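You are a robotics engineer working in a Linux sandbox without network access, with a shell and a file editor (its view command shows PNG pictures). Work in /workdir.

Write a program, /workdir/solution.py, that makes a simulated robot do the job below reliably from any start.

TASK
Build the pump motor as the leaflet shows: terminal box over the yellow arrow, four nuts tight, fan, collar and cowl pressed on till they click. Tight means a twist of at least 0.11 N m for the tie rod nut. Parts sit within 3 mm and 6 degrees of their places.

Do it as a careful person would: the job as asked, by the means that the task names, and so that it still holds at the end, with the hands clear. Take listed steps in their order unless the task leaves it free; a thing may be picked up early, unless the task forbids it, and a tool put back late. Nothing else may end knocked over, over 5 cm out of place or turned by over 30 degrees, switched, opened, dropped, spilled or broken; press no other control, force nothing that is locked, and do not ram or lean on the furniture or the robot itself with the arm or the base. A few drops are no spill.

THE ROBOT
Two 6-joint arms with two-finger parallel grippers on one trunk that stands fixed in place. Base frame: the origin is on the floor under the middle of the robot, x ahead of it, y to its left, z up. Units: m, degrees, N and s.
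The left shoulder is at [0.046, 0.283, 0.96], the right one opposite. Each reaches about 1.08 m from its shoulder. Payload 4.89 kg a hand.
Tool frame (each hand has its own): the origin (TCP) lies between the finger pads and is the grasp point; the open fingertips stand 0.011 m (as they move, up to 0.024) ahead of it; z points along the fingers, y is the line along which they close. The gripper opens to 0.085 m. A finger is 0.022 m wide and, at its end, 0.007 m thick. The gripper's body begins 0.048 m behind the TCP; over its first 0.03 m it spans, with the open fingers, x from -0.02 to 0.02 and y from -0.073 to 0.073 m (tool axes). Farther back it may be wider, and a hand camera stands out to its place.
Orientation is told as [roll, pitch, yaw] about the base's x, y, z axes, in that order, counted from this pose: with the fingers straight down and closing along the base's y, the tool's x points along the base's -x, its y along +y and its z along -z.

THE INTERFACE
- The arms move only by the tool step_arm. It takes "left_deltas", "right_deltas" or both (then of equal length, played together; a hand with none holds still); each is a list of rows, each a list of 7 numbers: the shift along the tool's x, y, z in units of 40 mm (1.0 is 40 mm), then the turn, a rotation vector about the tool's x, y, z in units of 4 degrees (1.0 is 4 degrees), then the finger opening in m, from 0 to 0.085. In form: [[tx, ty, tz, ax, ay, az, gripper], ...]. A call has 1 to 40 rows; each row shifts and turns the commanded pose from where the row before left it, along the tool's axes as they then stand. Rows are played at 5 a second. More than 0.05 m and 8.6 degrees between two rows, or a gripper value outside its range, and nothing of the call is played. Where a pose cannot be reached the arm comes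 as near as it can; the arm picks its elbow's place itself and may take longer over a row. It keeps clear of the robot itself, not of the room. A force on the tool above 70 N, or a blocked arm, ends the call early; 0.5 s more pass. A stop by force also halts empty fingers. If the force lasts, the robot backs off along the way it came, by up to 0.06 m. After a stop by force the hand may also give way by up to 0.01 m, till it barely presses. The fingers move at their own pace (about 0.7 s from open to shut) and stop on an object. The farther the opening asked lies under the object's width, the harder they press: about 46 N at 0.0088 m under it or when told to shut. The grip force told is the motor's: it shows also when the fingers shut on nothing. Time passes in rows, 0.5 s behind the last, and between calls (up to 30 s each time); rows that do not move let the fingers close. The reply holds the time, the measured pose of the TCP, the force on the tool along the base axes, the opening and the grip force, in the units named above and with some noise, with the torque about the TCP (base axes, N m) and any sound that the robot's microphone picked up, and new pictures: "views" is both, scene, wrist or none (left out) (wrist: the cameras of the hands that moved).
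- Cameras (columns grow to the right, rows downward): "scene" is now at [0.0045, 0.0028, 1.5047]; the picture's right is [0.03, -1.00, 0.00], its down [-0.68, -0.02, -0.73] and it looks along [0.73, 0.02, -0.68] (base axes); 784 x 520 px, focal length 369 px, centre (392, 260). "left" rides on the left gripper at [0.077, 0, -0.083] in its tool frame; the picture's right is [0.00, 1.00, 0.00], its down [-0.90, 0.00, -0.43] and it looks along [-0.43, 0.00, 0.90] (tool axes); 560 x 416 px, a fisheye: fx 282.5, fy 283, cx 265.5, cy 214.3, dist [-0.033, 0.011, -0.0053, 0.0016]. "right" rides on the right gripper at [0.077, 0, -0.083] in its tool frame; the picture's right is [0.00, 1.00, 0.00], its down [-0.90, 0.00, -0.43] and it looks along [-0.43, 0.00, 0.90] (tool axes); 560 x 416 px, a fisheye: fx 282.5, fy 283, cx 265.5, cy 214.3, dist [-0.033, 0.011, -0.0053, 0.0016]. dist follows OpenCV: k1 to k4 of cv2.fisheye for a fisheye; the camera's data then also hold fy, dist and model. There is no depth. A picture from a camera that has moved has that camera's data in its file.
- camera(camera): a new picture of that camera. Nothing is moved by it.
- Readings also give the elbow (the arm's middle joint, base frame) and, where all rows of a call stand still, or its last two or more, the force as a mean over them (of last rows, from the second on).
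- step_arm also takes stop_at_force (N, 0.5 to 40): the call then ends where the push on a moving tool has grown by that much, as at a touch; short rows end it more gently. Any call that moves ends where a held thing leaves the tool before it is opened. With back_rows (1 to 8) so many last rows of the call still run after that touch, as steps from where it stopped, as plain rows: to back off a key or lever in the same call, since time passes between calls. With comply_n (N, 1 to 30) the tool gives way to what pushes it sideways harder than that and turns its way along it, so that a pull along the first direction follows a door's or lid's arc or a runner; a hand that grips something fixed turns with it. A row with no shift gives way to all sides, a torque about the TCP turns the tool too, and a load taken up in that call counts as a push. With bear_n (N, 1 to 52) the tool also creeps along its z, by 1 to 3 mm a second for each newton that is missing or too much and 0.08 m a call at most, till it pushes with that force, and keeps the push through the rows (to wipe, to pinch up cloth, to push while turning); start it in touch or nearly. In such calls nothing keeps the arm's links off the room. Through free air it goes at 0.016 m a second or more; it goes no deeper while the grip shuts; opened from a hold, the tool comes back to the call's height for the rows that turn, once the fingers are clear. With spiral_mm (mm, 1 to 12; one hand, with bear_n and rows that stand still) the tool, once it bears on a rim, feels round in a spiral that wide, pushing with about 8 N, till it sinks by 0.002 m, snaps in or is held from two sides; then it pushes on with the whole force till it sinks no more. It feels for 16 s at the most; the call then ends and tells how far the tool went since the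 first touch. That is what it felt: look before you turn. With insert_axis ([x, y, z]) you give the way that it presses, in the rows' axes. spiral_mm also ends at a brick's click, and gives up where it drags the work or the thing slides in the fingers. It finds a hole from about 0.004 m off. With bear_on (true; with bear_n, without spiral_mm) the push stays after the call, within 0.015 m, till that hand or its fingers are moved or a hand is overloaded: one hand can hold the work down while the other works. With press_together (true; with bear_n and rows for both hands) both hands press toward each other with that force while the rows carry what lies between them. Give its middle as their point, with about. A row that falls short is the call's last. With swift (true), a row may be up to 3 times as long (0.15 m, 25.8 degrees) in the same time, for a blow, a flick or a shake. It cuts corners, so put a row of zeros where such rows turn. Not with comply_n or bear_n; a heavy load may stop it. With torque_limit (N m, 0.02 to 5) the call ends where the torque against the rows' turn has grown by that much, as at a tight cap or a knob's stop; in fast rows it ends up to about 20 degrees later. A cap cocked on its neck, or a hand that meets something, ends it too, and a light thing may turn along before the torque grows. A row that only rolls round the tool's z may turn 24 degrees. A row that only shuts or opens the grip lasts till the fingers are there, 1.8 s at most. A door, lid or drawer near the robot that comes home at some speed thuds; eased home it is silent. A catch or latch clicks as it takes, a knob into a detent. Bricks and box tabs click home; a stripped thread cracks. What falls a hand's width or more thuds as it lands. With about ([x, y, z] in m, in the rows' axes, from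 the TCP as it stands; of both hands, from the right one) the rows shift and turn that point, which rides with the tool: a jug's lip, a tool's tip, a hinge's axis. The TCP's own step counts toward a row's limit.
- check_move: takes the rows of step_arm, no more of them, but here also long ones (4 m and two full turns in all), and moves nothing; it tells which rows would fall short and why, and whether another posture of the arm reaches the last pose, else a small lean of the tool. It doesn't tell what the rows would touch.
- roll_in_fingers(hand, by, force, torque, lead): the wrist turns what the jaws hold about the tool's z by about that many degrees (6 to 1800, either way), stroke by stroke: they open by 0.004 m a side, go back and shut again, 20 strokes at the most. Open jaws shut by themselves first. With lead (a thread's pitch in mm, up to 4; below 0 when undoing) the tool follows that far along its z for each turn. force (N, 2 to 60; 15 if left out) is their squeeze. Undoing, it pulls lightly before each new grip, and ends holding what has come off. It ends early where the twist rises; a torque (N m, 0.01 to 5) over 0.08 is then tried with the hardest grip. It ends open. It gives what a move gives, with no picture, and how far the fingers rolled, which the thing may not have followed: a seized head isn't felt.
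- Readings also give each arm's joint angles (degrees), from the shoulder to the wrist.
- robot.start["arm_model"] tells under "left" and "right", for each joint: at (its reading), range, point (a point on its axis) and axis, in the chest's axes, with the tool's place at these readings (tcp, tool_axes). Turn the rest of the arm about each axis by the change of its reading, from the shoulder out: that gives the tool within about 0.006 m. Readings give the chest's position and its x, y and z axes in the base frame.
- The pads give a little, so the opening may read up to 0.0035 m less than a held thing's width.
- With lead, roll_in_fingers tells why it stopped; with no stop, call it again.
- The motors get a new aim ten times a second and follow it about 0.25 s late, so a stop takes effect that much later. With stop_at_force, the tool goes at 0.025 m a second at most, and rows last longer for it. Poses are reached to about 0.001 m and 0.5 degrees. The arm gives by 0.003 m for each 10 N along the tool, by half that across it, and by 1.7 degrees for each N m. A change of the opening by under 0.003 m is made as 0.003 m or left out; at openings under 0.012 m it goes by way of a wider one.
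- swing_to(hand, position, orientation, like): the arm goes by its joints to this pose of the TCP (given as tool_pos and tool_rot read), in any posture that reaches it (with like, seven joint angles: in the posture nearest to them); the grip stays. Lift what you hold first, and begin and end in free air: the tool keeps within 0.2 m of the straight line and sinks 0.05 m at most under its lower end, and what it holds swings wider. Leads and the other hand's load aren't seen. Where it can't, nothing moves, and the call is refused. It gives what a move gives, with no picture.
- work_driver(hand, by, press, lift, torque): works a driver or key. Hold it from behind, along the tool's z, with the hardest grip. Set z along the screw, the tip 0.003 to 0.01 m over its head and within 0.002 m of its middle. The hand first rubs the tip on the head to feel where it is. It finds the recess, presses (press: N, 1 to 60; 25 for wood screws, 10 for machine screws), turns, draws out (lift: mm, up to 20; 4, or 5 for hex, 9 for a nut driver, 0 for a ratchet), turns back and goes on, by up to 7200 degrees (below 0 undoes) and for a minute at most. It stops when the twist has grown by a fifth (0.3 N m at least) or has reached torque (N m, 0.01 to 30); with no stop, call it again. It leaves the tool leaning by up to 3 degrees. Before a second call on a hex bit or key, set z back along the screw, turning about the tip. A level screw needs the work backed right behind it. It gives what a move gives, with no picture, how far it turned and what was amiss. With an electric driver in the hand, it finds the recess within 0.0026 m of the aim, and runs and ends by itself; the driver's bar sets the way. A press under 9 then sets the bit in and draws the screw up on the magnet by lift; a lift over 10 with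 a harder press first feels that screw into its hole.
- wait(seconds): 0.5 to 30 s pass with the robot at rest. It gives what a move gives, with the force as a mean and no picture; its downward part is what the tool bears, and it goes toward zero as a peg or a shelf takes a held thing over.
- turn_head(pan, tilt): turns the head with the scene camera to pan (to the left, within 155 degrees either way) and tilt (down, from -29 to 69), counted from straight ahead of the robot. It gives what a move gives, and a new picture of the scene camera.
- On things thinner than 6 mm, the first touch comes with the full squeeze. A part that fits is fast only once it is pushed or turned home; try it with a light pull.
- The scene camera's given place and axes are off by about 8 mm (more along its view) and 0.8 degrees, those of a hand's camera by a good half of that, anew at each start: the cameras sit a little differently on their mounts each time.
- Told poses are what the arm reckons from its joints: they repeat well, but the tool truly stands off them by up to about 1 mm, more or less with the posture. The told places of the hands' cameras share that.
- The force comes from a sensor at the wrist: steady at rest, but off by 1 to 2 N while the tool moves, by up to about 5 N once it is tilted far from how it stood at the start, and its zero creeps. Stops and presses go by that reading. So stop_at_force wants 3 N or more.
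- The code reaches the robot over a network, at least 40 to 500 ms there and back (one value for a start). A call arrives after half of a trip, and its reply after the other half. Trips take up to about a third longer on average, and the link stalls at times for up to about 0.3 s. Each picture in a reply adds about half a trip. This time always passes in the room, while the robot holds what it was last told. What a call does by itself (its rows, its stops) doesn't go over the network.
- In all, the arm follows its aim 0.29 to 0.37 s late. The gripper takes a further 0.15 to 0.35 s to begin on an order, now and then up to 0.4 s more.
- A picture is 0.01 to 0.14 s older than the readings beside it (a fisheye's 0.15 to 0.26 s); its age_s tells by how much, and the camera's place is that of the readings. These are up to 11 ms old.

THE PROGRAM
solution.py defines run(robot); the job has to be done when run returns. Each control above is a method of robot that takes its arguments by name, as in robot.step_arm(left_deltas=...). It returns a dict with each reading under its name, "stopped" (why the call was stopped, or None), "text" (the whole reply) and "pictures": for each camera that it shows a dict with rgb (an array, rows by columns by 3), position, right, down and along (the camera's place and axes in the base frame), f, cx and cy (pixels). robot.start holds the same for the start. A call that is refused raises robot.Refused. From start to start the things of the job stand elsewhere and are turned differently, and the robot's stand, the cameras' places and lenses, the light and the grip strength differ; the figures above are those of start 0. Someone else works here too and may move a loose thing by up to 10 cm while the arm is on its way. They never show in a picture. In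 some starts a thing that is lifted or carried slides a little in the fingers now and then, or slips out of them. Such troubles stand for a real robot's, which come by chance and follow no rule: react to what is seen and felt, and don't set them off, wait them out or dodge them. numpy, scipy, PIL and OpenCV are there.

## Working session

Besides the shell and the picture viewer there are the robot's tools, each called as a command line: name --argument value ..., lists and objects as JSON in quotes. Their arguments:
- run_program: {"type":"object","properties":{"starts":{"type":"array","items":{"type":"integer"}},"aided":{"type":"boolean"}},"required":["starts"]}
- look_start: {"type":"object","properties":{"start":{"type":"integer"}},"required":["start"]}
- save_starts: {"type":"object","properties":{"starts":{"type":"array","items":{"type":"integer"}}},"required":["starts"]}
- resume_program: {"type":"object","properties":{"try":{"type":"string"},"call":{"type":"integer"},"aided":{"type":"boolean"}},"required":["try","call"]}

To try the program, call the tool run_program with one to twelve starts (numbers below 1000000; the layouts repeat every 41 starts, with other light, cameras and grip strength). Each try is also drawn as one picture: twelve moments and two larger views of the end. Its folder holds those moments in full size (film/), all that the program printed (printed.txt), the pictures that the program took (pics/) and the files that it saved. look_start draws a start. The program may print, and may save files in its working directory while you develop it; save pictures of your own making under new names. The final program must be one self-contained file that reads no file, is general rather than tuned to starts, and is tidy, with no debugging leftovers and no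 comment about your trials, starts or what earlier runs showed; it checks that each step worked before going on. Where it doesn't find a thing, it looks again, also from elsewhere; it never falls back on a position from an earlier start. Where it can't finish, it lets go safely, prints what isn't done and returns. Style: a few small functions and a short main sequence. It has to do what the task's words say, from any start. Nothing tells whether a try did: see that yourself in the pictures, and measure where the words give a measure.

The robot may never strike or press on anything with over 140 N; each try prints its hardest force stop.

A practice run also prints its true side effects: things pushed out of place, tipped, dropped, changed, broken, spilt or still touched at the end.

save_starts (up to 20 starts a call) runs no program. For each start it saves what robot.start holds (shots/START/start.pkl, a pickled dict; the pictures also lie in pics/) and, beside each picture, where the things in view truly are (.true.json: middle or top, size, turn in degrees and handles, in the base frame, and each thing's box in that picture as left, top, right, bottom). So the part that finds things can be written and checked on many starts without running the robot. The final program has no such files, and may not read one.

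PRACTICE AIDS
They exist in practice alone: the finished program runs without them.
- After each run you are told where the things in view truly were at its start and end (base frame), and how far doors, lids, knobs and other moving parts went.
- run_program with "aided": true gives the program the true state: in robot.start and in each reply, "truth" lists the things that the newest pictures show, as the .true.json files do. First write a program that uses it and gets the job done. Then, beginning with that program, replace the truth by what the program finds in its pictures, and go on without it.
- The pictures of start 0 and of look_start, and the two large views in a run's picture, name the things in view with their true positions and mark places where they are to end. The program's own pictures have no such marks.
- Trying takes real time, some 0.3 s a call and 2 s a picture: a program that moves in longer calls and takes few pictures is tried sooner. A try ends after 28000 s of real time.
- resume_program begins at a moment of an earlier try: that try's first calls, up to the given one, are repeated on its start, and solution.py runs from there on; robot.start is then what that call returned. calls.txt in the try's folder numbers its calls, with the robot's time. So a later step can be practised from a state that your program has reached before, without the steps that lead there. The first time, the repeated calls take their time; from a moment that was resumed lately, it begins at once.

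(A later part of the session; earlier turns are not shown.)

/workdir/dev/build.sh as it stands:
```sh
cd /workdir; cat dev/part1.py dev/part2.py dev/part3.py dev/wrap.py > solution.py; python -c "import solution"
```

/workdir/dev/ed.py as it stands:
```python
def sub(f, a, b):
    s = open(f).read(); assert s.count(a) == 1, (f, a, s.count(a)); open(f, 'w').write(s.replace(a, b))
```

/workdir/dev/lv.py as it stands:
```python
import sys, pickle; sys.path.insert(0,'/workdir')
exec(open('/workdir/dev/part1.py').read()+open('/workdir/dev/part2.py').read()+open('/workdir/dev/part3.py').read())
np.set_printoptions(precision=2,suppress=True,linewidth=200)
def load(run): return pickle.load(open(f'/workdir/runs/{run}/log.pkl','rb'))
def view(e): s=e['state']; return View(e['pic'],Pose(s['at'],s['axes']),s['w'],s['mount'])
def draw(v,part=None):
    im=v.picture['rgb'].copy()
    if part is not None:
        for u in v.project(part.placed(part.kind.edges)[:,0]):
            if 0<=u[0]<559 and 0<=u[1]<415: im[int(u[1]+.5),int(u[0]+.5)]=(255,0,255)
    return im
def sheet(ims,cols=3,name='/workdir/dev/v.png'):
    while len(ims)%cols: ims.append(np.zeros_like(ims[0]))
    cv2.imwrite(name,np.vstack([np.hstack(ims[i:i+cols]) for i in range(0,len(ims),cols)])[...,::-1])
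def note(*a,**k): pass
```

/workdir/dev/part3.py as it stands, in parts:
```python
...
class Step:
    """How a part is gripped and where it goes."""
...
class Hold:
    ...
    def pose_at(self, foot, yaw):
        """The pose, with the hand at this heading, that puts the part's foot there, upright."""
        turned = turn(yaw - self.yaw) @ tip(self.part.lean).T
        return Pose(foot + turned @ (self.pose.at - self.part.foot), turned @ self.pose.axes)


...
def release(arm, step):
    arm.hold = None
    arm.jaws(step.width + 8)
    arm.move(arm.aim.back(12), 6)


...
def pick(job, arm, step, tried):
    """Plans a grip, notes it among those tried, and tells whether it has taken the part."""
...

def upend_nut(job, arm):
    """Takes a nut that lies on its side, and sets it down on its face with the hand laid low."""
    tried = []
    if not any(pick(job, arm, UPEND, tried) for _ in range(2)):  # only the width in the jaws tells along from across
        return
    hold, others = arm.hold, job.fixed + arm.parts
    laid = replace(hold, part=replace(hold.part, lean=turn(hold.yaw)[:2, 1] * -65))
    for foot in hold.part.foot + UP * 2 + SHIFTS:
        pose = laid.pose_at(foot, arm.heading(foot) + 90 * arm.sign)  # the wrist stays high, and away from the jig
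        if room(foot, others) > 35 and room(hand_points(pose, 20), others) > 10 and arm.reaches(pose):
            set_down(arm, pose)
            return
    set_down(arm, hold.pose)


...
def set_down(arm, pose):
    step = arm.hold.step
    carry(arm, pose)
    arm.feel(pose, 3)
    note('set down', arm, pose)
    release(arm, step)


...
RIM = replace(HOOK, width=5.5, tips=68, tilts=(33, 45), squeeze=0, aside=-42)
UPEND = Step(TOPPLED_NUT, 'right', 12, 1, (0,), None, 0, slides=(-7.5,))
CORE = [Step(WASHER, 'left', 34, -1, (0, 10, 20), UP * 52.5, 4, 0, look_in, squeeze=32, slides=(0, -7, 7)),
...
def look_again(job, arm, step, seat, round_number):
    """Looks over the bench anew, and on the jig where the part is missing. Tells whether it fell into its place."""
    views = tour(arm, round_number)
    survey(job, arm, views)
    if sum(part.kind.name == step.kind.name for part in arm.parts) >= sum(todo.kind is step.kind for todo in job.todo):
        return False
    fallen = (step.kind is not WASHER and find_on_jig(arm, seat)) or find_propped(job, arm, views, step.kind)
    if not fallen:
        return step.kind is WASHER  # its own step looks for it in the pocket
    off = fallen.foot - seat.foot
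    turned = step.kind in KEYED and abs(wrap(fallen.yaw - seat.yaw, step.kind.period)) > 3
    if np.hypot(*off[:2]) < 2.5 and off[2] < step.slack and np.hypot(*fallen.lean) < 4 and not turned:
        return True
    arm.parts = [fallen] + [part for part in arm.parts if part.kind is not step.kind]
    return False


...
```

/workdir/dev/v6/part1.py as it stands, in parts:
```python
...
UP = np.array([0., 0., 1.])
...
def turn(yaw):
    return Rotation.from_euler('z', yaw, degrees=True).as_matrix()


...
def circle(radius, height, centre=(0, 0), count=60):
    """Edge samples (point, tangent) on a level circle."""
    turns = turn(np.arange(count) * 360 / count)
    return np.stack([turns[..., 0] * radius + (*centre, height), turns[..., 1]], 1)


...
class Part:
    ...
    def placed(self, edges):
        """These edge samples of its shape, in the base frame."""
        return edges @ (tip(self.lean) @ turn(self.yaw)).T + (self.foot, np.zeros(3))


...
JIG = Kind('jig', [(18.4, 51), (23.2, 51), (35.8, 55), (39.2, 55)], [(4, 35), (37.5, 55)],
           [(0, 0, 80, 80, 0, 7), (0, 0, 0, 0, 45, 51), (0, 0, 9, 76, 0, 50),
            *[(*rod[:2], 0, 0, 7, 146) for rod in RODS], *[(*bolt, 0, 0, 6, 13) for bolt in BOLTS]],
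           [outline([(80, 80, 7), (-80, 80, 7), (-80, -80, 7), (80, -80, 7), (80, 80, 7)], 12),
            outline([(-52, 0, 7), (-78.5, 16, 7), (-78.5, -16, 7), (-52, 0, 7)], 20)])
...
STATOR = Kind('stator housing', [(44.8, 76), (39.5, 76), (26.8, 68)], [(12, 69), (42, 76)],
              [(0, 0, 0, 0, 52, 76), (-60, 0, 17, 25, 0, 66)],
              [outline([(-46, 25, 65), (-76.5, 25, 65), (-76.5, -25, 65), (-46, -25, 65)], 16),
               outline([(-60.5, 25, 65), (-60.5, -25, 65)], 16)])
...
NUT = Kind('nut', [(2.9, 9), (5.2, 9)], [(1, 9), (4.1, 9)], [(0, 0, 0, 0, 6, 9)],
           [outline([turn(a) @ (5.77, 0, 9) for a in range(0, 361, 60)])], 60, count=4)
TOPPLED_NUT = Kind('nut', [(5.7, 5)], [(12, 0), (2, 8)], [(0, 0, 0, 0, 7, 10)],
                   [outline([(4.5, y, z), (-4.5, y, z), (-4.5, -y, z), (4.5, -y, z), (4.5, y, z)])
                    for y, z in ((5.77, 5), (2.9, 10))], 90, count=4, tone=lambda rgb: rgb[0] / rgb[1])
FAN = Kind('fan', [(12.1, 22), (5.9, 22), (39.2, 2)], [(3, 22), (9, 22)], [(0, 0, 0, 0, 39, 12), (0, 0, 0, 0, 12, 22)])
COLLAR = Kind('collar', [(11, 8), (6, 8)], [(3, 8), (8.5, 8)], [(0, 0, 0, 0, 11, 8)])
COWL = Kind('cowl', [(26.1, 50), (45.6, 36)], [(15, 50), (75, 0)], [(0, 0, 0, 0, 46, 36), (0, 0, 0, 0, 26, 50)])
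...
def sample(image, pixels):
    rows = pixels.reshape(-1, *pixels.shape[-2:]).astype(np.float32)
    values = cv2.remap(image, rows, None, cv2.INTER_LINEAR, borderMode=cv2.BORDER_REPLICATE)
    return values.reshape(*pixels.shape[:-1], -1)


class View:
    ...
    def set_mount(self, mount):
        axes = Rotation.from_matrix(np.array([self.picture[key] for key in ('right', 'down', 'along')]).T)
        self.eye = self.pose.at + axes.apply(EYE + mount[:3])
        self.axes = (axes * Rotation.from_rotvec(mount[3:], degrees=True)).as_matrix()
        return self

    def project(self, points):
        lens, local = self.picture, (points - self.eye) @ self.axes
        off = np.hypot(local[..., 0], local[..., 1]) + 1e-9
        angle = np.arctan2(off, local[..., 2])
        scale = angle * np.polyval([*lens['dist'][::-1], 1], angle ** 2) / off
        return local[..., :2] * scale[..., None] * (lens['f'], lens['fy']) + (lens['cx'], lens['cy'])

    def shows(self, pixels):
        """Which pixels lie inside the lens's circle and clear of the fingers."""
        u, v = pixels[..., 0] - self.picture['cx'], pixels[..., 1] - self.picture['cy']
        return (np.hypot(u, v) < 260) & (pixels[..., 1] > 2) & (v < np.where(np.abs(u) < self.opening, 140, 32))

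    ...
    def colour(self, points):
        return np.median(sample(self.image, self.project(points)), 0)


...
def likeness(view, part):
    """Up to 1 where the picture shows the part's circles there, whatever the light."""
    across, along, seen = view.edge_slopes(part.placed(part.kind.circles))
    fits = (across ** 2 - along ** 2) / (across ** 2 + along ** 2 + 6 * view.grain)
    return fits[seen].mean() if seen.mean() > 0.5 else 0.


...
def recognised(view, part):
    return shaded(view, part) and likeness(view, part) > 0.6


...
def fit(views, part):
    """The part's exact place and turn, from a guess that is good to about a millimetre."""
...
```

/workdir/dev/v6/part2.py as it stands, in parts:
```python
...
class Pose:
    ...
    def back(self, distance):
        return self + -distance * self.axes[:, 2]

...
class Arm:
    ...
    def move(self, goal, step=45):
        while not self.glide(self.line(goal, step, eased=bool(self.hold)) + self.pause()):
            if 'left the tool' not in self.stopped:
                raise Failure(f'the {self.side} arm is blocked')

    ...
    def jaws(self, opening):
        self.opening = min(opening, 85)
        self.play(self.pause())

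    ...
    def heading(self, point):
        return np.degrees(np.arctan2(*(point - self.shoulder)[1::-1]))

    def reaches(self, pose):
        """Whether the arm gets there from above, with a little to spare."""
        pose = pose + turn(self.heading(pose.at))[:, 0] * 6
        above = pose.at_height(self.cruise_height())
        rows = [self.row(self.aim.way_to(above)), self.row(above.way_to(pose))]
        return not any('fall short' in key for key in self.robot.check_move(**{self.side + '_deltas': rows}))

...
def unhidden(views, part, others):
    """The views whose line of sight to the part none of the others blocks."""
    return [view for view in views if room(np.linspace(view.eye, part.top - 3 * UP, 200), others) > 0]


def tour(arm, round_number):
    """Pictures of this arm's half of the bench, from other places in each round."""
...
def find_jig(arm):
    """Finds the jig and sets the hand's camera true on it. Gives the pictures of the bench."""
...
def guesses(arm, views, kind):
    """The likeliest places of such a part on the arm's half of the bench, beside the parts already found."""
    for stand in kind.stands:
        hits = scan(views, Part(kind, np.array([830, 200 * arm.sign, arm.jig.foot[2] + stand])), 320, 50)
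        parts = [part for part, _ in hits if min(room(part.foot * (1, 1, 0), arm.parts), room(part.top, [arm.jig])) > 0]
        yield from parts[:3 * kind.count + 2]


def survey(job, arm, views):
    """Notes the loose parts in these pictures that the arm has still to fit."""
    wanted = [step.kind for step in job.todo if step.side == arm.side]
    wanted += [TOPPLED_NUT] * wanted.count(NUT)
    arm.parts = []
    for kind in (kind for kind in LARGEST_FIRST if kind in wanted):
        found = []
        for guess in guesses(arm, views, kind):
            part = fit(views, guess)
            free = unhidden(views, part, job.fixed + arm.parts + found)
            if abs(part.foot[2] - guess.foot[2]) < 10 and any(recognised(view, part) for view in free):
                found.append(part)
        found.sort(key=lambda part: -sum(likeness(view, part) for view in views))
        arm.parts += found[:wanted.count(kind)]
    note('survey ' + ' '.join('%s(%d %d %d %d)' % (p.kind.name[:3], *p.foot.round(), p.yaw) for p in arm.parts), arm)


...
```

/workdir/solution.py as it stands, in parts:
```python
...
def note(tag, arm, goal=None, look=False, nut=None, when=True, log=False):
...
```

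```bash
cd /workdir; for s in 10 62 3; do grep "survey" runs/062_start$s/notes.txt | sed 's/  w[0-9.]* F.*//; s/sta([^)]*) //; s/cow([^)]*) //; s/fan([^)]*) //' | cut -c1-190; done; sed -n 148,170p runs/062_start10/calls.txt | tr '\n' ';'; cd dev; cat > t.py <<'EOF'
from lv import *
L=load('062_start10')
ims=[view(e).picture['rgb'][100:400,130:430] for e in L if 140<e['n']<172 and 'glimpse' in e['where']]
print([(e['n'],e['state']['at'].round()) for e in L if 140<e['n']<172 and 'glimpse' in e['where']])
sheet(ims,4)
EOF
python t.py
```

```text
31 45 survey col(621 -202 740 0) nut(773 -79 740 27) nut(776 -211 739 -19) nut(846 -176 740 17) nut(757 -49 740 -1) 
93 207 survey col(621 -202 740 0) nut(774 -80 740 25) nut(846 -176 740 18) nut(721 -1 741 16) nut(728 90 745 -2) nut(781 -218 744 6) 
140 325 survey col(729 93 743 0) nut(773 -79 740 25) nut(721 -1 741 12) nut(753 -223 740 13) nut(846 -176 740 13) nut(621 -202 742 26) 
181 413 survey col(729 94 742 0) nut(753 -223 739 13) nut(774 -79 740 25) nut(721 -1 740 10) nut(846 -176 740 16) nut(621 -200 742 9) 
222 502 survey col(729 93 744 0) nut(774 -80 740 24) nut(846 -176 740 18) nut(753 -222 740 16) nut(721 -1 741 15) nut(621 -200 742 16) nut(666 -69 738 3) 
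263 593 survey col(667 -204 739 0) nut(846 -176 740 18) nut(753 -223 740 17) nut(721 -2 741 10) nut(773 -80 741 27) 
31 36 survey col(806 -207 739 0) nut(827 -259 738 -12) nut(875 -189 739 10) nut(726 -148 740 -22) nut(637 -31 741 24) 
104 217 survey col(806 -207 739 0) nut(827 -259 740 0) nut(875 -188 740 13) nut(637 -40 746 20) nut(731 -153 743 22) 
145 290 survey col(806 -207 738 0) nut(827 -259 738 -13) nut(730 -154 744 24) nut(875 -190 742 -27) nut(637 -40 746 18) 
186 364 survey col(806 -207 739 0) nut(827 -259 739 -7) nut(875 -189 740 29) nut(731 -154 743 22) nut(637 -41 748 15) 
227 439 survey col(806 -207 739 0) nut(827 -259 739 -4) nut(875 -189 740 -26) nut(731 -154 744 15) nut(637 -41 746 18) 
268 513 survey col(806 -207 739 0) nut(827 -259 739 -11) nut(875 -189 739 -19) nut(731 -154 744 21) nut(638 -40 744 21) 
309 588 survey col(806 -207 739 0) nut(827 -259 739 -9) nut(874 -188 741 29) nut(731 -155 744 19) nut(638 -41 744 13) 
31 34 survey col(783 -333 738 0) nut(763 -86 740 13) nut(762 -42 738 -2) nut(636 -131 740 -26) nut(705 -227 739 -29) nut(649 -57 734 0) 
104 211 survey col(783 -333 738 0) nut(761 -42 740 -2) nut(775 -111 743 -43) nut(705 -235 743 10) nut(636 -139 738 13) 
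145 282 survey col(783 -332 738 0) nut(761 -42 740 0) nut(775 -111 743 -44) nut(705 -235 743 13) nut(636 -139 744 0) 
186 352 survey col(783 -333 738 0) nut(761 -41 739 2) nut(775 -111 742 -40) nut(704 -236 743 16) nut(635 -139 745 0) nut(650 -60 737 5) 
227 424 survey col(783 -332 738 0) nut(761 -42 739 -1) nut(647 -65 739 -6) nut(775 -111 744 43) nut(635 -139 745 2) nut(703 -235 744 16) 
268 494 survey col(783 -333 738 0) nut(761 -42 741 3) nut(636 -139 744 0) nut(775 -111 743 -40) nut(705 -235 743 10) 
309 565 survey col(783 -333 738 0) nut(761 -42 740 -1) nut(775 -111 742 -41) nut(705 -235 742 12) nut(636 -139 744 1) 
148 351.1 s camera;149 353.4 s step_arm;150 356.3 s step_arm;151 358.0 s step_arm;152 359.9 s step_arm;153 361.8 s step_arm;154 362.2 s check_move;155 365.1 s step_arm;156 367.1 s step_arm;157 369.9 s step_arm;158 371.2 s step_arm;159 371.6 s camera;160 378.9 s step_arm;161 380.2 s step_arm;162 380.6 s camera;163 383.9 s step_arm;164 386.8 s step_arm;165 388.7 s step_arm;166 390.6 s step_arm;167 392.5 s step_arm;168 395.4 s step_arm;169 397.7 s step_arm;170 399.7 s step_arm;[(145, array([ 615., -206.,  960.])), (148, array([ 615., -206.,  812.])), (159, array([ 618., -196.,  960.])), (162, array([ 618., -195.,  812.]))]
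```

View /workdir/dev/v.png

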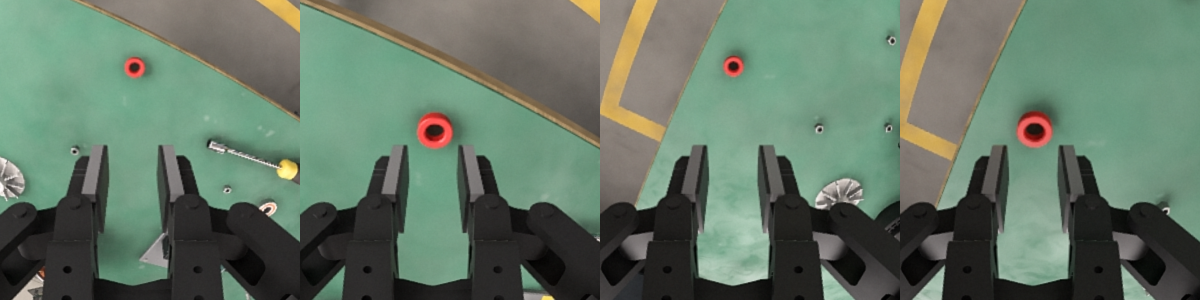

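```bash
cd /workdir/dev; cat > t.py <<'EOF'
from lv import *
class O: pass
import glob,os
rows=[]
for run in ['062_start62','062_start3','062_start10','062_start58','054_start48','060_start66','060_start57','060_start48','054_start50']:
    L=load(run); es=[e for e in L if e['side']=='right']
    st=next(e['state'] for e in es if e['state']['jig'] is not None)
    ts=[e for e in es if 'tour' in e['where']]
    for k in range(0,min(len(ts),16),4):
        grp=ts[k:k+4]; vs=[view(e).set_mount(st['mount']) for e in grp]
        T=[o for e in grp for o in e['truth']]
        big=[Part(kk,np.array(o['centre'])*1000*(1,1,0)+UP*740,o['yaw']+90) for o in T for n,kk in (('cooling fan',FAN),('fan collar',COLLAR),('fan cowl',COWL),('upright stator housing',STATOR),('tie rod nut',NUT)) if o['name']==n and (kk is not NUT or not 60<o['tilt']<120)]
        arm=O(); arm.side='right'; arm.sign=-1; arm.jig=Part(JIG,*st['jig']); arm.parts=big
        for g in guesses(arm,vs,TOPPLED_NUT):
            p=fit(vs,g); free=unhidden(vs,p,[arm.jig]+big)
            true=any(o['name']=='tie rod nut' and np.linalg.norm(np.array(o['centre'][:2])*1000-p.foot[:2])<6 for o in T)
            good=[v for v in free if likeness(v,p)>0.6]
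            if abs(p.foot[2]-g.foot[2])<10 and any(recognised(v,p) for v in free):
                r=lambda v,b:TOPPLED_NUT.tone(v.colour(p.placed(circle(2,8))[:,0]))/TOPPLED_NUT.tone(v.colour(p.placed(circle(*b))[:,0]))
                rows.append((true,run[4:],p.foot.round().astype(int).tolist(),[round(float(max(r(v,b) for v in good)),2) for b in ((12,0),(9,5),(8,5),(7,5))],round(float(sum(likeness(v,p) for v in vs)),1)))
for t in (True,False):
    rs=[r for r in rows if r[0]==t]; print(t,len(rs))
    if t: print(np.min([r[3] for r in rs],0),np.percentile([r[3] for r in rs],20,axis=0),sorted(r[4] for r in rs))
    else:
        for r in rs: print(*r[1:])
EOF
timeout 570 python t.py
```

```text
True 25
[1.18 1.16 1.12 1.08] [1.19 1.17 1.16 1.14] [1.1, 1.4, 1.4, 1.4, 1.4, 1.5, 1.5, 1.5, 1.5, 1.5, 1.5, 1.5, 1.6, 1.6, 1.6, 1.9, 1.9, 2.2, 2.2, 2.3, 2.7, 2.8, 2.9, 2.9, 2.9]
False 6
start3 [649, -57, 734] [1.17, 1.16, 1.16, 1.14] 1.3
start3 [650, -60, 737] [1.11, 1.08, 1.07, 1.07] 1.1
start58 [955, -172, 742] [1.12, 1.13, 1.11, 1.05] 0.7
start58 [956, -171, 740] [1.11, 1.11, 1.1, 1.07] 0.8
start58 [640, 19, 739] [1.14, 1.12, 1.11, 1.1] 1.3
start58 [641, 18, 740] [1.17, 1.1, 1.07, 1.07] 1.1
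```

```bash
cd /workdir/dev; cat > t.py <<'EOF'
from lv import *
best=[]
for run in ['062_start3','062_start58','060_start66','060_start57']:
    L=load(run)
    for e in L:
        if e['side']!='right' or not e['state']['jig']: continue
        for o in e['truth']:
            if o['name']=='nut driver':
                c=np.array(o['centre'])*1000; d=turn(o['yaw'])[:,0]; tipp=c+d*(o['size'][0]*500-12); tipp[2]=747
                v=view(e)
                if v.shows(v.project(tipp)): best.append((np.linalg.norm(v.eye-tipp),e,tipp,d,o))
best.sort(key=lambda b:b[0]); ims=[]
for dist,e,t,d,o in best[:3]:
    v=view(e); s=np.arange(-30,30,0.125); n=np.cross(UP,d)
    g=t+s[None,:,None]*d+s[:,None,None]*n
    im=np.clip(sample(v.image,v.project(g))**2,0,255).astype(np.uint8).copy()
    for k in range(0,480,40): im[k,:12]=255
    ims.append(im); print(round(dist),o)
sheet(ims)
EOF
python t.py
```

```text
85 {'name': 'nut driver', 'centre': [0.663, -0.09, 0.755], 'size': [0.229, 0.034, 0.03], 'yaw': -107.0, 'tilt': 0, 'foot_top_z': [0.74, 0.77], 'handles': [[0.683, -0.025, 0.755]]}
126 {'name': 'nut driver', 'centre': [0.667, -0.035, 0.755], 'size': [0.229, 0.034, 0.03], 'yaw': -77.0, 'tilt': 0, 'foot_top_z': [0.74, 0.77], 'handles': [[0.651, 0.031, 0.755]]}
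147 {'name': 'nut driver', 'centre': [0.639, 0.048, 0.755], 'size': [0.229, 0.034, 0.03], 'yaw': -85.0, 'tilt': 0, 'foot_top_z': [0.74, 0.77], 'handles': [[0.633, 0.116, 0.755]]}
```

View /workdir/dev/v.png

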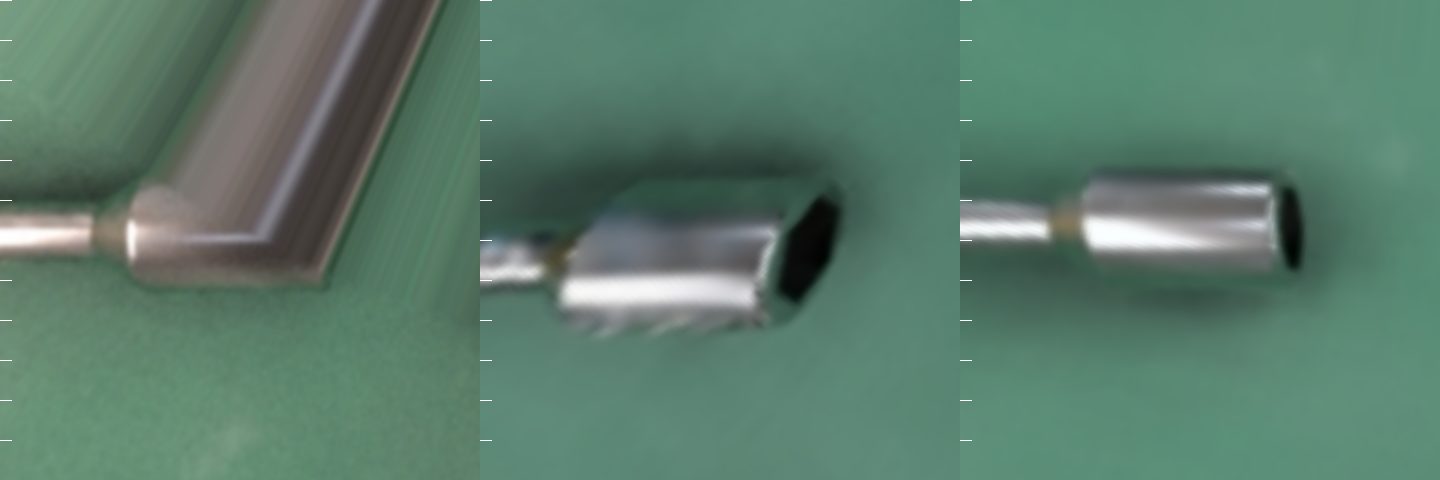

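```bash
cd /workdir/dev; python - <<'EOF'
from ed import sub
sub('part1.py', "[(5.7, 5)], [(12, 0), (2, 8)]", "[(5.7, 5)], [(9, 5), (2, 8)]")
sub('part2.py', '''def survey(job, arm, views):
    """Notes the loose parts in these pictures that the arm has still to fit."""
    wanted = [step.kind for step in job.todo if step.side == arm.side]
    wanted += [TOPPLED_NUT] * wanted.count(NUT)
    arm.parts = []
    for kind in (kind for kind in LARGEST_FIRST if kind in wanted):
''', '''def missing(job, arm, kind):
    """How many such parts the arm has still to fit and has not found."""
    wanted = [step.kind.name for step in job.todo if step.side == arm.side]
    return wanted.count(kind.name) - [part.kind.name for part in arm.parts].count(kind.name)


def survey(job, arm, views):
    """Notes the loose parts in these pictures that the arm has still to fit."""
    arm.parts = []
    for kind in (kind for kind in LARGEST_FIRST if missing(job, arm, kind)):
''')
sub('part2.py', "arm.parts += found[:wanted.count(kind)]", "arm.parts += found[:missing(job, arm, kind)]")
sub('part3.py', "    if sum(part.kind.name == step.kind.name for part in arm.parts) >= sum(todo.kind is step.kind for todo in job.todo):\n", "    if not missing(job, arm, step.kind):\n")
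sub('part3.py', "    arm.jaws(step.width + 8)\n    arm.move(arm.aim.back(12), 6)", "    arm.jaws(max(arm.width, step.width) + 8)\n    arm.move(arm.aim.back(12), 6)")
sub('part3.py', '''def upend_nut(job, arm):
    """Takes a nut that lies on its side, and sets it down on its face with the hand laid low."""
    tried = []
''', '''def upend_nut(job, arm, tried):
    """Takes a nut that lies on its side, and sets it down on its face with the hand laid low."""
''')
sub('part3.py', "            upend_nut(job, arm)\n", "            upend_nut(job, arm, tried)\n")
sub('part3.py', "UPEND = Step(TOPPLED_NUT, 'right', 12, 1,", "UPEND = Step(TOPPLED_NUT, 'right', 11.8, 1,")
EOF
cd /workdir; sh dev/build.sh; cat >> solution.py <<'EOF'

def build(job):
    arm = job.arm = job.arms['right']
    views = find_jig(arm)
    job.fixed = [arm.jig]
    survey(job, arm, views)
    def nuts(): return sorted({(*[round(1000 * x) for x in o['centre'][:2]], o['tilt']) for e in arm.robot.log[-4:] for o in e['truth'] if o['name'] == 'tie rod nut'})
    topple = replace(UPEND, kind=NUT, width=10, slides=(-6,))
    for k in range(2):
        if not pick(job, arm, topple, []): continue
        hold = arm.hold
        laid = replace(hold, part=replace(hold.part, lean=turn(hold.yaw)[:2, 1] * -65))
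        pose = laid.pose_at(hold.part.foot + UP * 5, arm.heading(hold.part.foot) - 90 + 25 * (k - 1))
        try: set_down(arm, pose if arm.reaches(pose) else hold.pose)
        except Slip: pass
    tried = []
    for k in range(5):
        survey(job, arm, tour(arm, k))
        note('TRUE %s toppled %d' % (nuts(), sum(p.kind is TOPPLED_NUT for p in arm.parts)), arm)
        if not any(p.kind is TOPPLED_NUT for p in arm.parts): break
        try: upend_nut(job, arm, tried)
        except Slip: note('SLIP', arm)
EOF
```

```text
(no output)
```

run_program --starts '[62,3,58]' --aided true

```text
start 62: the program ran to its end; ended at 414 s after 192 calls; force stops 0; side effects: none; picture: runs/063_start62/film.png
truly, at the start (base frame, m): wave washer middle [0.73, 0.37, 0.755], turned -90.0 degrees; orange-sealed bearing middle [0.795, 0.279, 0.745], turned -76.0 degrees; orange-sealed bearing middle [0.738, 0.27, 0.745], turned -101.0 degrees; motor rotor middle [0.87, 0.24, 0.825], turned -90.0 degrees; upright stator housing middle [0.997, -0.079, 0.778], turned -118.0 degrees; rear end shield middle [0.833, 0.427, 0.749], turned -44.0 degrees; cooling fan middle [0.831, -0.34, 0.751], turned -111.0 degrees; fan collar middle [0.806, -0.206, 0.744], turned -69.0 degrees; fan cowl middle [1.015, -0.311, 0.765], turned -114.0 degrees; nut driver middle [0.7, 0.043, 0.755], turned -84.0 degrees
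truly, at the end (base frame, m): wave washer middle [0.73, 0.37, 0.755], turned -90.0 degrees; orange-sealed bearing middle [0.795, 0.279, 0.745], turned -76.0 degrees; orange-sealed bearing middle [0.738, 0.27, 0.745], turned -101.0 degrees; motor rotor middle [0.87, 0.24, 0.825], turned -90.0 degrees; upright stator housing middle [0.997, -0.079, 0.778], turned -118.0 degrees; rear end shield middle [0.833, 0.427, 0.749], turned -44.0 degrees; tie rod nut middle [0.647, -0.038, 0.745], turned -26.0 degrees; cooling fan middle [0.831, -0.34, 0.751], turned -111.0 degrees; fan collar middle [0.806, -0.206, 0.744], turned -69.0 degrees; fan cowl middle [1.015, -0.311, 0.765], turned -114.0 degrees
Done: the motor is built.

start 3: the program ran to its end; ended at 263 s after 129 calls; force stops 0; side effects: none; picture: runs/063_start3/film.png
truly, at the start (base frame, m): wave washer middle [0.73, 0.37, 0.755], turned -90.0 degrees; orange-sealed bearing middle [0.781, 0.16, 0.745], turned -58.0 degrees; orange-sealed bearing middle [0.648, 0.227, 0.745], turned -55.0 degrees; motor rotor middle [0.87, 0.24, 0.825], turned -90.0 degrees; upright stator housing middle [0.859, -0.109, 0.778], turned -78.0 degrees; rear end shield middle [0.913, 0.416, 0.749], turned -56.0 degrees; cooling fan middle [0.839, -0.241, 0.751], turned -112.0 degrees; fan collar middle [0.783, -0.333, 0.744], turned -77.0 degrees; fan cowl middle [1.007, -0.291, 0.765], turned -105.0 degrees; nut driver middle [0.639, 0.048, 0.755], turned -85.0 degrees
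truly, at the end (base frame, m): wave washer middle [0.73, 0.37, 0.755], turned -90.0 degrees; orange-sealed bearing middle [0.781, 0.16, 0.745], turned -58.0 degrees; orange-sealed bearing middle [0.648, 0.227, 0.745], turned -55.0 degrees; motor rotor middle [0.87, 0.24, 0.825], turned -90.0 degrees; upright stator housing middle [0.859, -0.109, 0.778], turned -78.0 degrees; rear end shield middle [0.913, 0.416, 0.749], turned -56.0 degrees; tie rod nut middle [0.762, -0.042, 0.745], turned -61.0 degrees; tie rod nut middle [0.713, -0.14, 0.745], turned 83.0 degrees; cooling fan middle [0.839, -0.241, 0.751], turned -112.0 degrees; fan collar middle [0.783, -0.333, 0.744], turned -77.0 degrees; fan cowl middle [1.007, -0.291, 0.765], turned -105.0 degrees; nut driver middle [0.639, 0.048, 0.755], turned -85.0 degrees
Done: the motor is built.

start 58: the program ran to its end; ended at 162 s after 80 calls; force stops 0; side effects: none; picture: runs/063_start58/film.png
truly, at the start (base frame, m): wave washer middle [0.73, 0.37, 0.755], turned -90.0 degrees; orange-sealed bearing middle [0.729, 0.171, 0.745], turned -105.0 degrees; orange-sealed bearing middle [0.798, 0.18, 0.745], turned -91.0 degrees; motor rotor middle [0.87, 0.24, 0.825], turned -90.0 degrees; upright stator housing middle [0.936, -0.112, 0.778], turned -131.0 degrees; rear end shield middle [0.823, 0.418, 0.749], turned -80.0 degrees; tie rod nut middle [0.727, -0.067, 0.745], turned -96.0 degrees; tie rod nut middle [0.696, -0.118, 0.745], turned -84.0 degrees; tie rod nut middle [0.768, -0.097, 0.745], turned -64.0 degrees; tie rod nut middle [0.754, -0.143, 0.745], turned -61.0 degrees; cooling fan middle [0.866, -0.274, 0.751], turned -121.0 degrees; fan collar middle [0.664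, -0.271, 0.744], turned -59.0 degrees; fan cowl middle [0.993, -0.34, 0.765], turned -87.0 degrees; nut driver middle [0.646, 0.128, 0.755], turned -93.0 degrees
truly, at the end (base frame, m): wave washer middle [0.73, 0.37, 0.755], turned -90.0 degrees; orange-sealed bearing middle [0.729, 0.171, 0.745], turned -105.0 degrees; orange-sealed bearing middle [0.798, 0.18, 0.745], turned -91.0 degrees; motor rotor middle [0.87, 0.24, 0.825], turned -90.0 degrees; upright stator housing middle [0.936, -0.112, 0.778], turned -131.0 degrees; rear end shield middle [0.823, 0.418, 0.749], turned -80.0 degrees; tie rod nut middle [0.73, -0.074, 0.745], turned -176.0 degrees; tie rod nut middle [0.69, -0.117, 0.745], turned -94.0 degrees; tie rod nut middle [0.768, -0.097, 0.745], turned -64.0 degrees; tie rod nut middle [0.754, -0.143, 0.745], turned -61.0 degrees; cooling fan middle [0.866, -0.274, 0.751], turned -121.0 degrees; fan collar middle [0.664, -0.271, 0.744], turned -59.0 degrees; fan cowl middle [0.993, -0.34, 0.765], turned -87.0 degrees; nut driver middle [0.646, 0.128, 0.755], turned -93.0 degrees
Done: the motor is built.
```

```bash
cd /workdir; for s in 62 3 58; do echo == $s; grep -v "survey\|MOVED\| seen " runs/063_start$s/notes.txt | sed 's/  w[0-9.]* F.*//' | cut -c1-150 | head -24; done
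```

```text
== 62
42 66 gripped tilt 0 slide -6 nut true (728 -148 740) d (1.0 0.5 0.4) y-87 t0
48 93 set down nut true (727 -153 738) d (-0.1 -4.6 -7.0) y163 t65 togo (0.1 -0.0 0.3) w10.1 F(-3 3 4)
62 120 gripped tilt 0 slide -6 nut true (638 -30 740) d (0.1 0.6 -0.3) y-96 t0
68 146 set down nut true (640 -34 739) d (1.7 -2.8 -6.9) y-159 t65 togo (0.5 -0.6 0.6) w10.1 F(0 3 0)
84 168 TRUE [(644, -35, 90), (724, -156, 90), (827, -259, 0), (875, -189, 0)] toppled 2 
125 241 TRUE [(645, -35, 90), (724, -157, 90), (827, -259, 0), (875, -189, 0)] toppled 2 
136 271 gripped tilt 0 slide -7 nut true (724 -157 740) d (-0.2 -2.1 -0.6) y180 t90
142 299 set down nut true (726 -158 740) d (1.2 -3.4 -2.7) y22 t25 togo (0.6 0.3 0.0) w11.5 F(-0 2 0)
158 321 TRUE [(645, -35, 90), (727, -160, 0), (827, -259, 0), (875, -189, 0)] toppled 1 
169 351 gripped tilt 0 slide -7 nut true (644 -35 738) d (0.9 -1.5 -2.6) y-156 t90
175 380 set down nut true (645 -36 739) d (1.4 -2.6 -3.7) y-23 t25 togo (0.6 0.2 0.1) w11.5 F(-0 3 1)
191 402 TRUE [(647, -38, 0), (727, -160, 0), (827, -259, 0), (875, -189, 0)] toppled 0 
== 3
42 63 gripped tilt 0 slide -6 nut true (636 -131 740) d (0.4 0.2 0.7) y-28 t0
47 82   STOP stopped in row 36 (right hand): the held thing left the tool; the commanded pose is now the measured one
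47 82   HEARD thud
59 104 gripped tilt 0 slide -6 nut true (705 -228 740) d (0.5 -0.7 0.7) y-30 t0
65 130 set down nut true (706 -232 738) d (1.4 -4.8 -6.9) y-150 t65 togo (0.1 0.1 0.6) w10.1 F(-2 -1 2)
81 151 TRUE [(709, -233, 90), (710, -136, 90), (762, -42, 0), (763, -86, 0)] toppled 1 
106 203 gripped tilt 0 slide -7 nut true (711 -137 738) d (0.5 -2.3 -2.2) y-177 t90
112 231 set down nut true (712 -138 739) d (1.5 -3.6 -3.3) y80 t25 togo (-0.0 0.1 0.0) w11.5 F(-3 -2 1)
128 252 TRUE [(709, -233, 90), (713, -140, 0), (762, -42, 0), (763, -86, 0)] toppled 0 
== 58
42 71 gripped tilt 0 slide -6 nut true (727 -67 740) d (-0.1 0.1 -0.9) y-96 t0
48 98 set down nut true (727 -71 738) d (-0.0 -3.9 -8.1) y169 t65 togo (-0.0 -0.1 0.1) w10.1 F(-1 -0 2)
62 126 gripped tilt 0 slide -6 nut true (696 -118 740) d (-0.8 0.1 -1.4) y-82 t0
66 134   STOP stopped in row 8 (right hand): the held thing left the tool; the commanded pose is now the measured one
66 134   HEARD thud
79 151 TRUE [(690, -117, 0), (730, -74, 90), (754, -143, 0), (768, -97, 0)] toppled 0 
```

```bash
cd /workdir; ls; ls dev; wc -l dev/part*.py; ls -d runs/* tries/* 2>/dev/null | tail -20
```

```text
dev
pics
runs
shots
solution.py
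start0
__pycache__
a.txt
b.txt
b1.py
b_washer.py
ba.py
base0.py
base1.py
base2.py
body.py
build.sh
cal0.pkl
cal_jig.pkl
cal_sift.pkl
calib.py
cam.py
cases.pkl
cases.py
crops.py
data.py
det.py
drift_model.py
ed.py
exp_a.py
exp_drift.py
final.sh
fing.py
fing2.py
geo.py
inhand.py
inject.py
kin.py
lv.py
mkresume.py
mont.py
padcal.py
padcal2.py
padfit.py
part1.py
part2.py
part3.py
plantest.py
quick.py
show.sh
t.py
t1.py
t10.py
t11.py
t12.py
t2.py
t3.py
t4.py
t5.py
t6.py
t7.py
t8.py
t9.py
v.png
v1
v2
v3
v4
v5
v6
vis.py
wrap.py
zfix.py
  270 dev/part1.py
  306 dev/part2.py
  504 dev/part3.py
 1080 total
runs/060_start29
runs/060_start48
runs/060_start57
runs/060_start58
runs/060_start59
runs/060_start60
runs/060_start61
runs/060_start62
runs/060_start63
runs/060_start64
runs/060_start65
runs/060_start66
runs/061_start63
runs/062_start10
runs/062_start3
runs/062_start58
runs/062_start62
runs/063_start3
runs/063_start58
runs/063_start62
```

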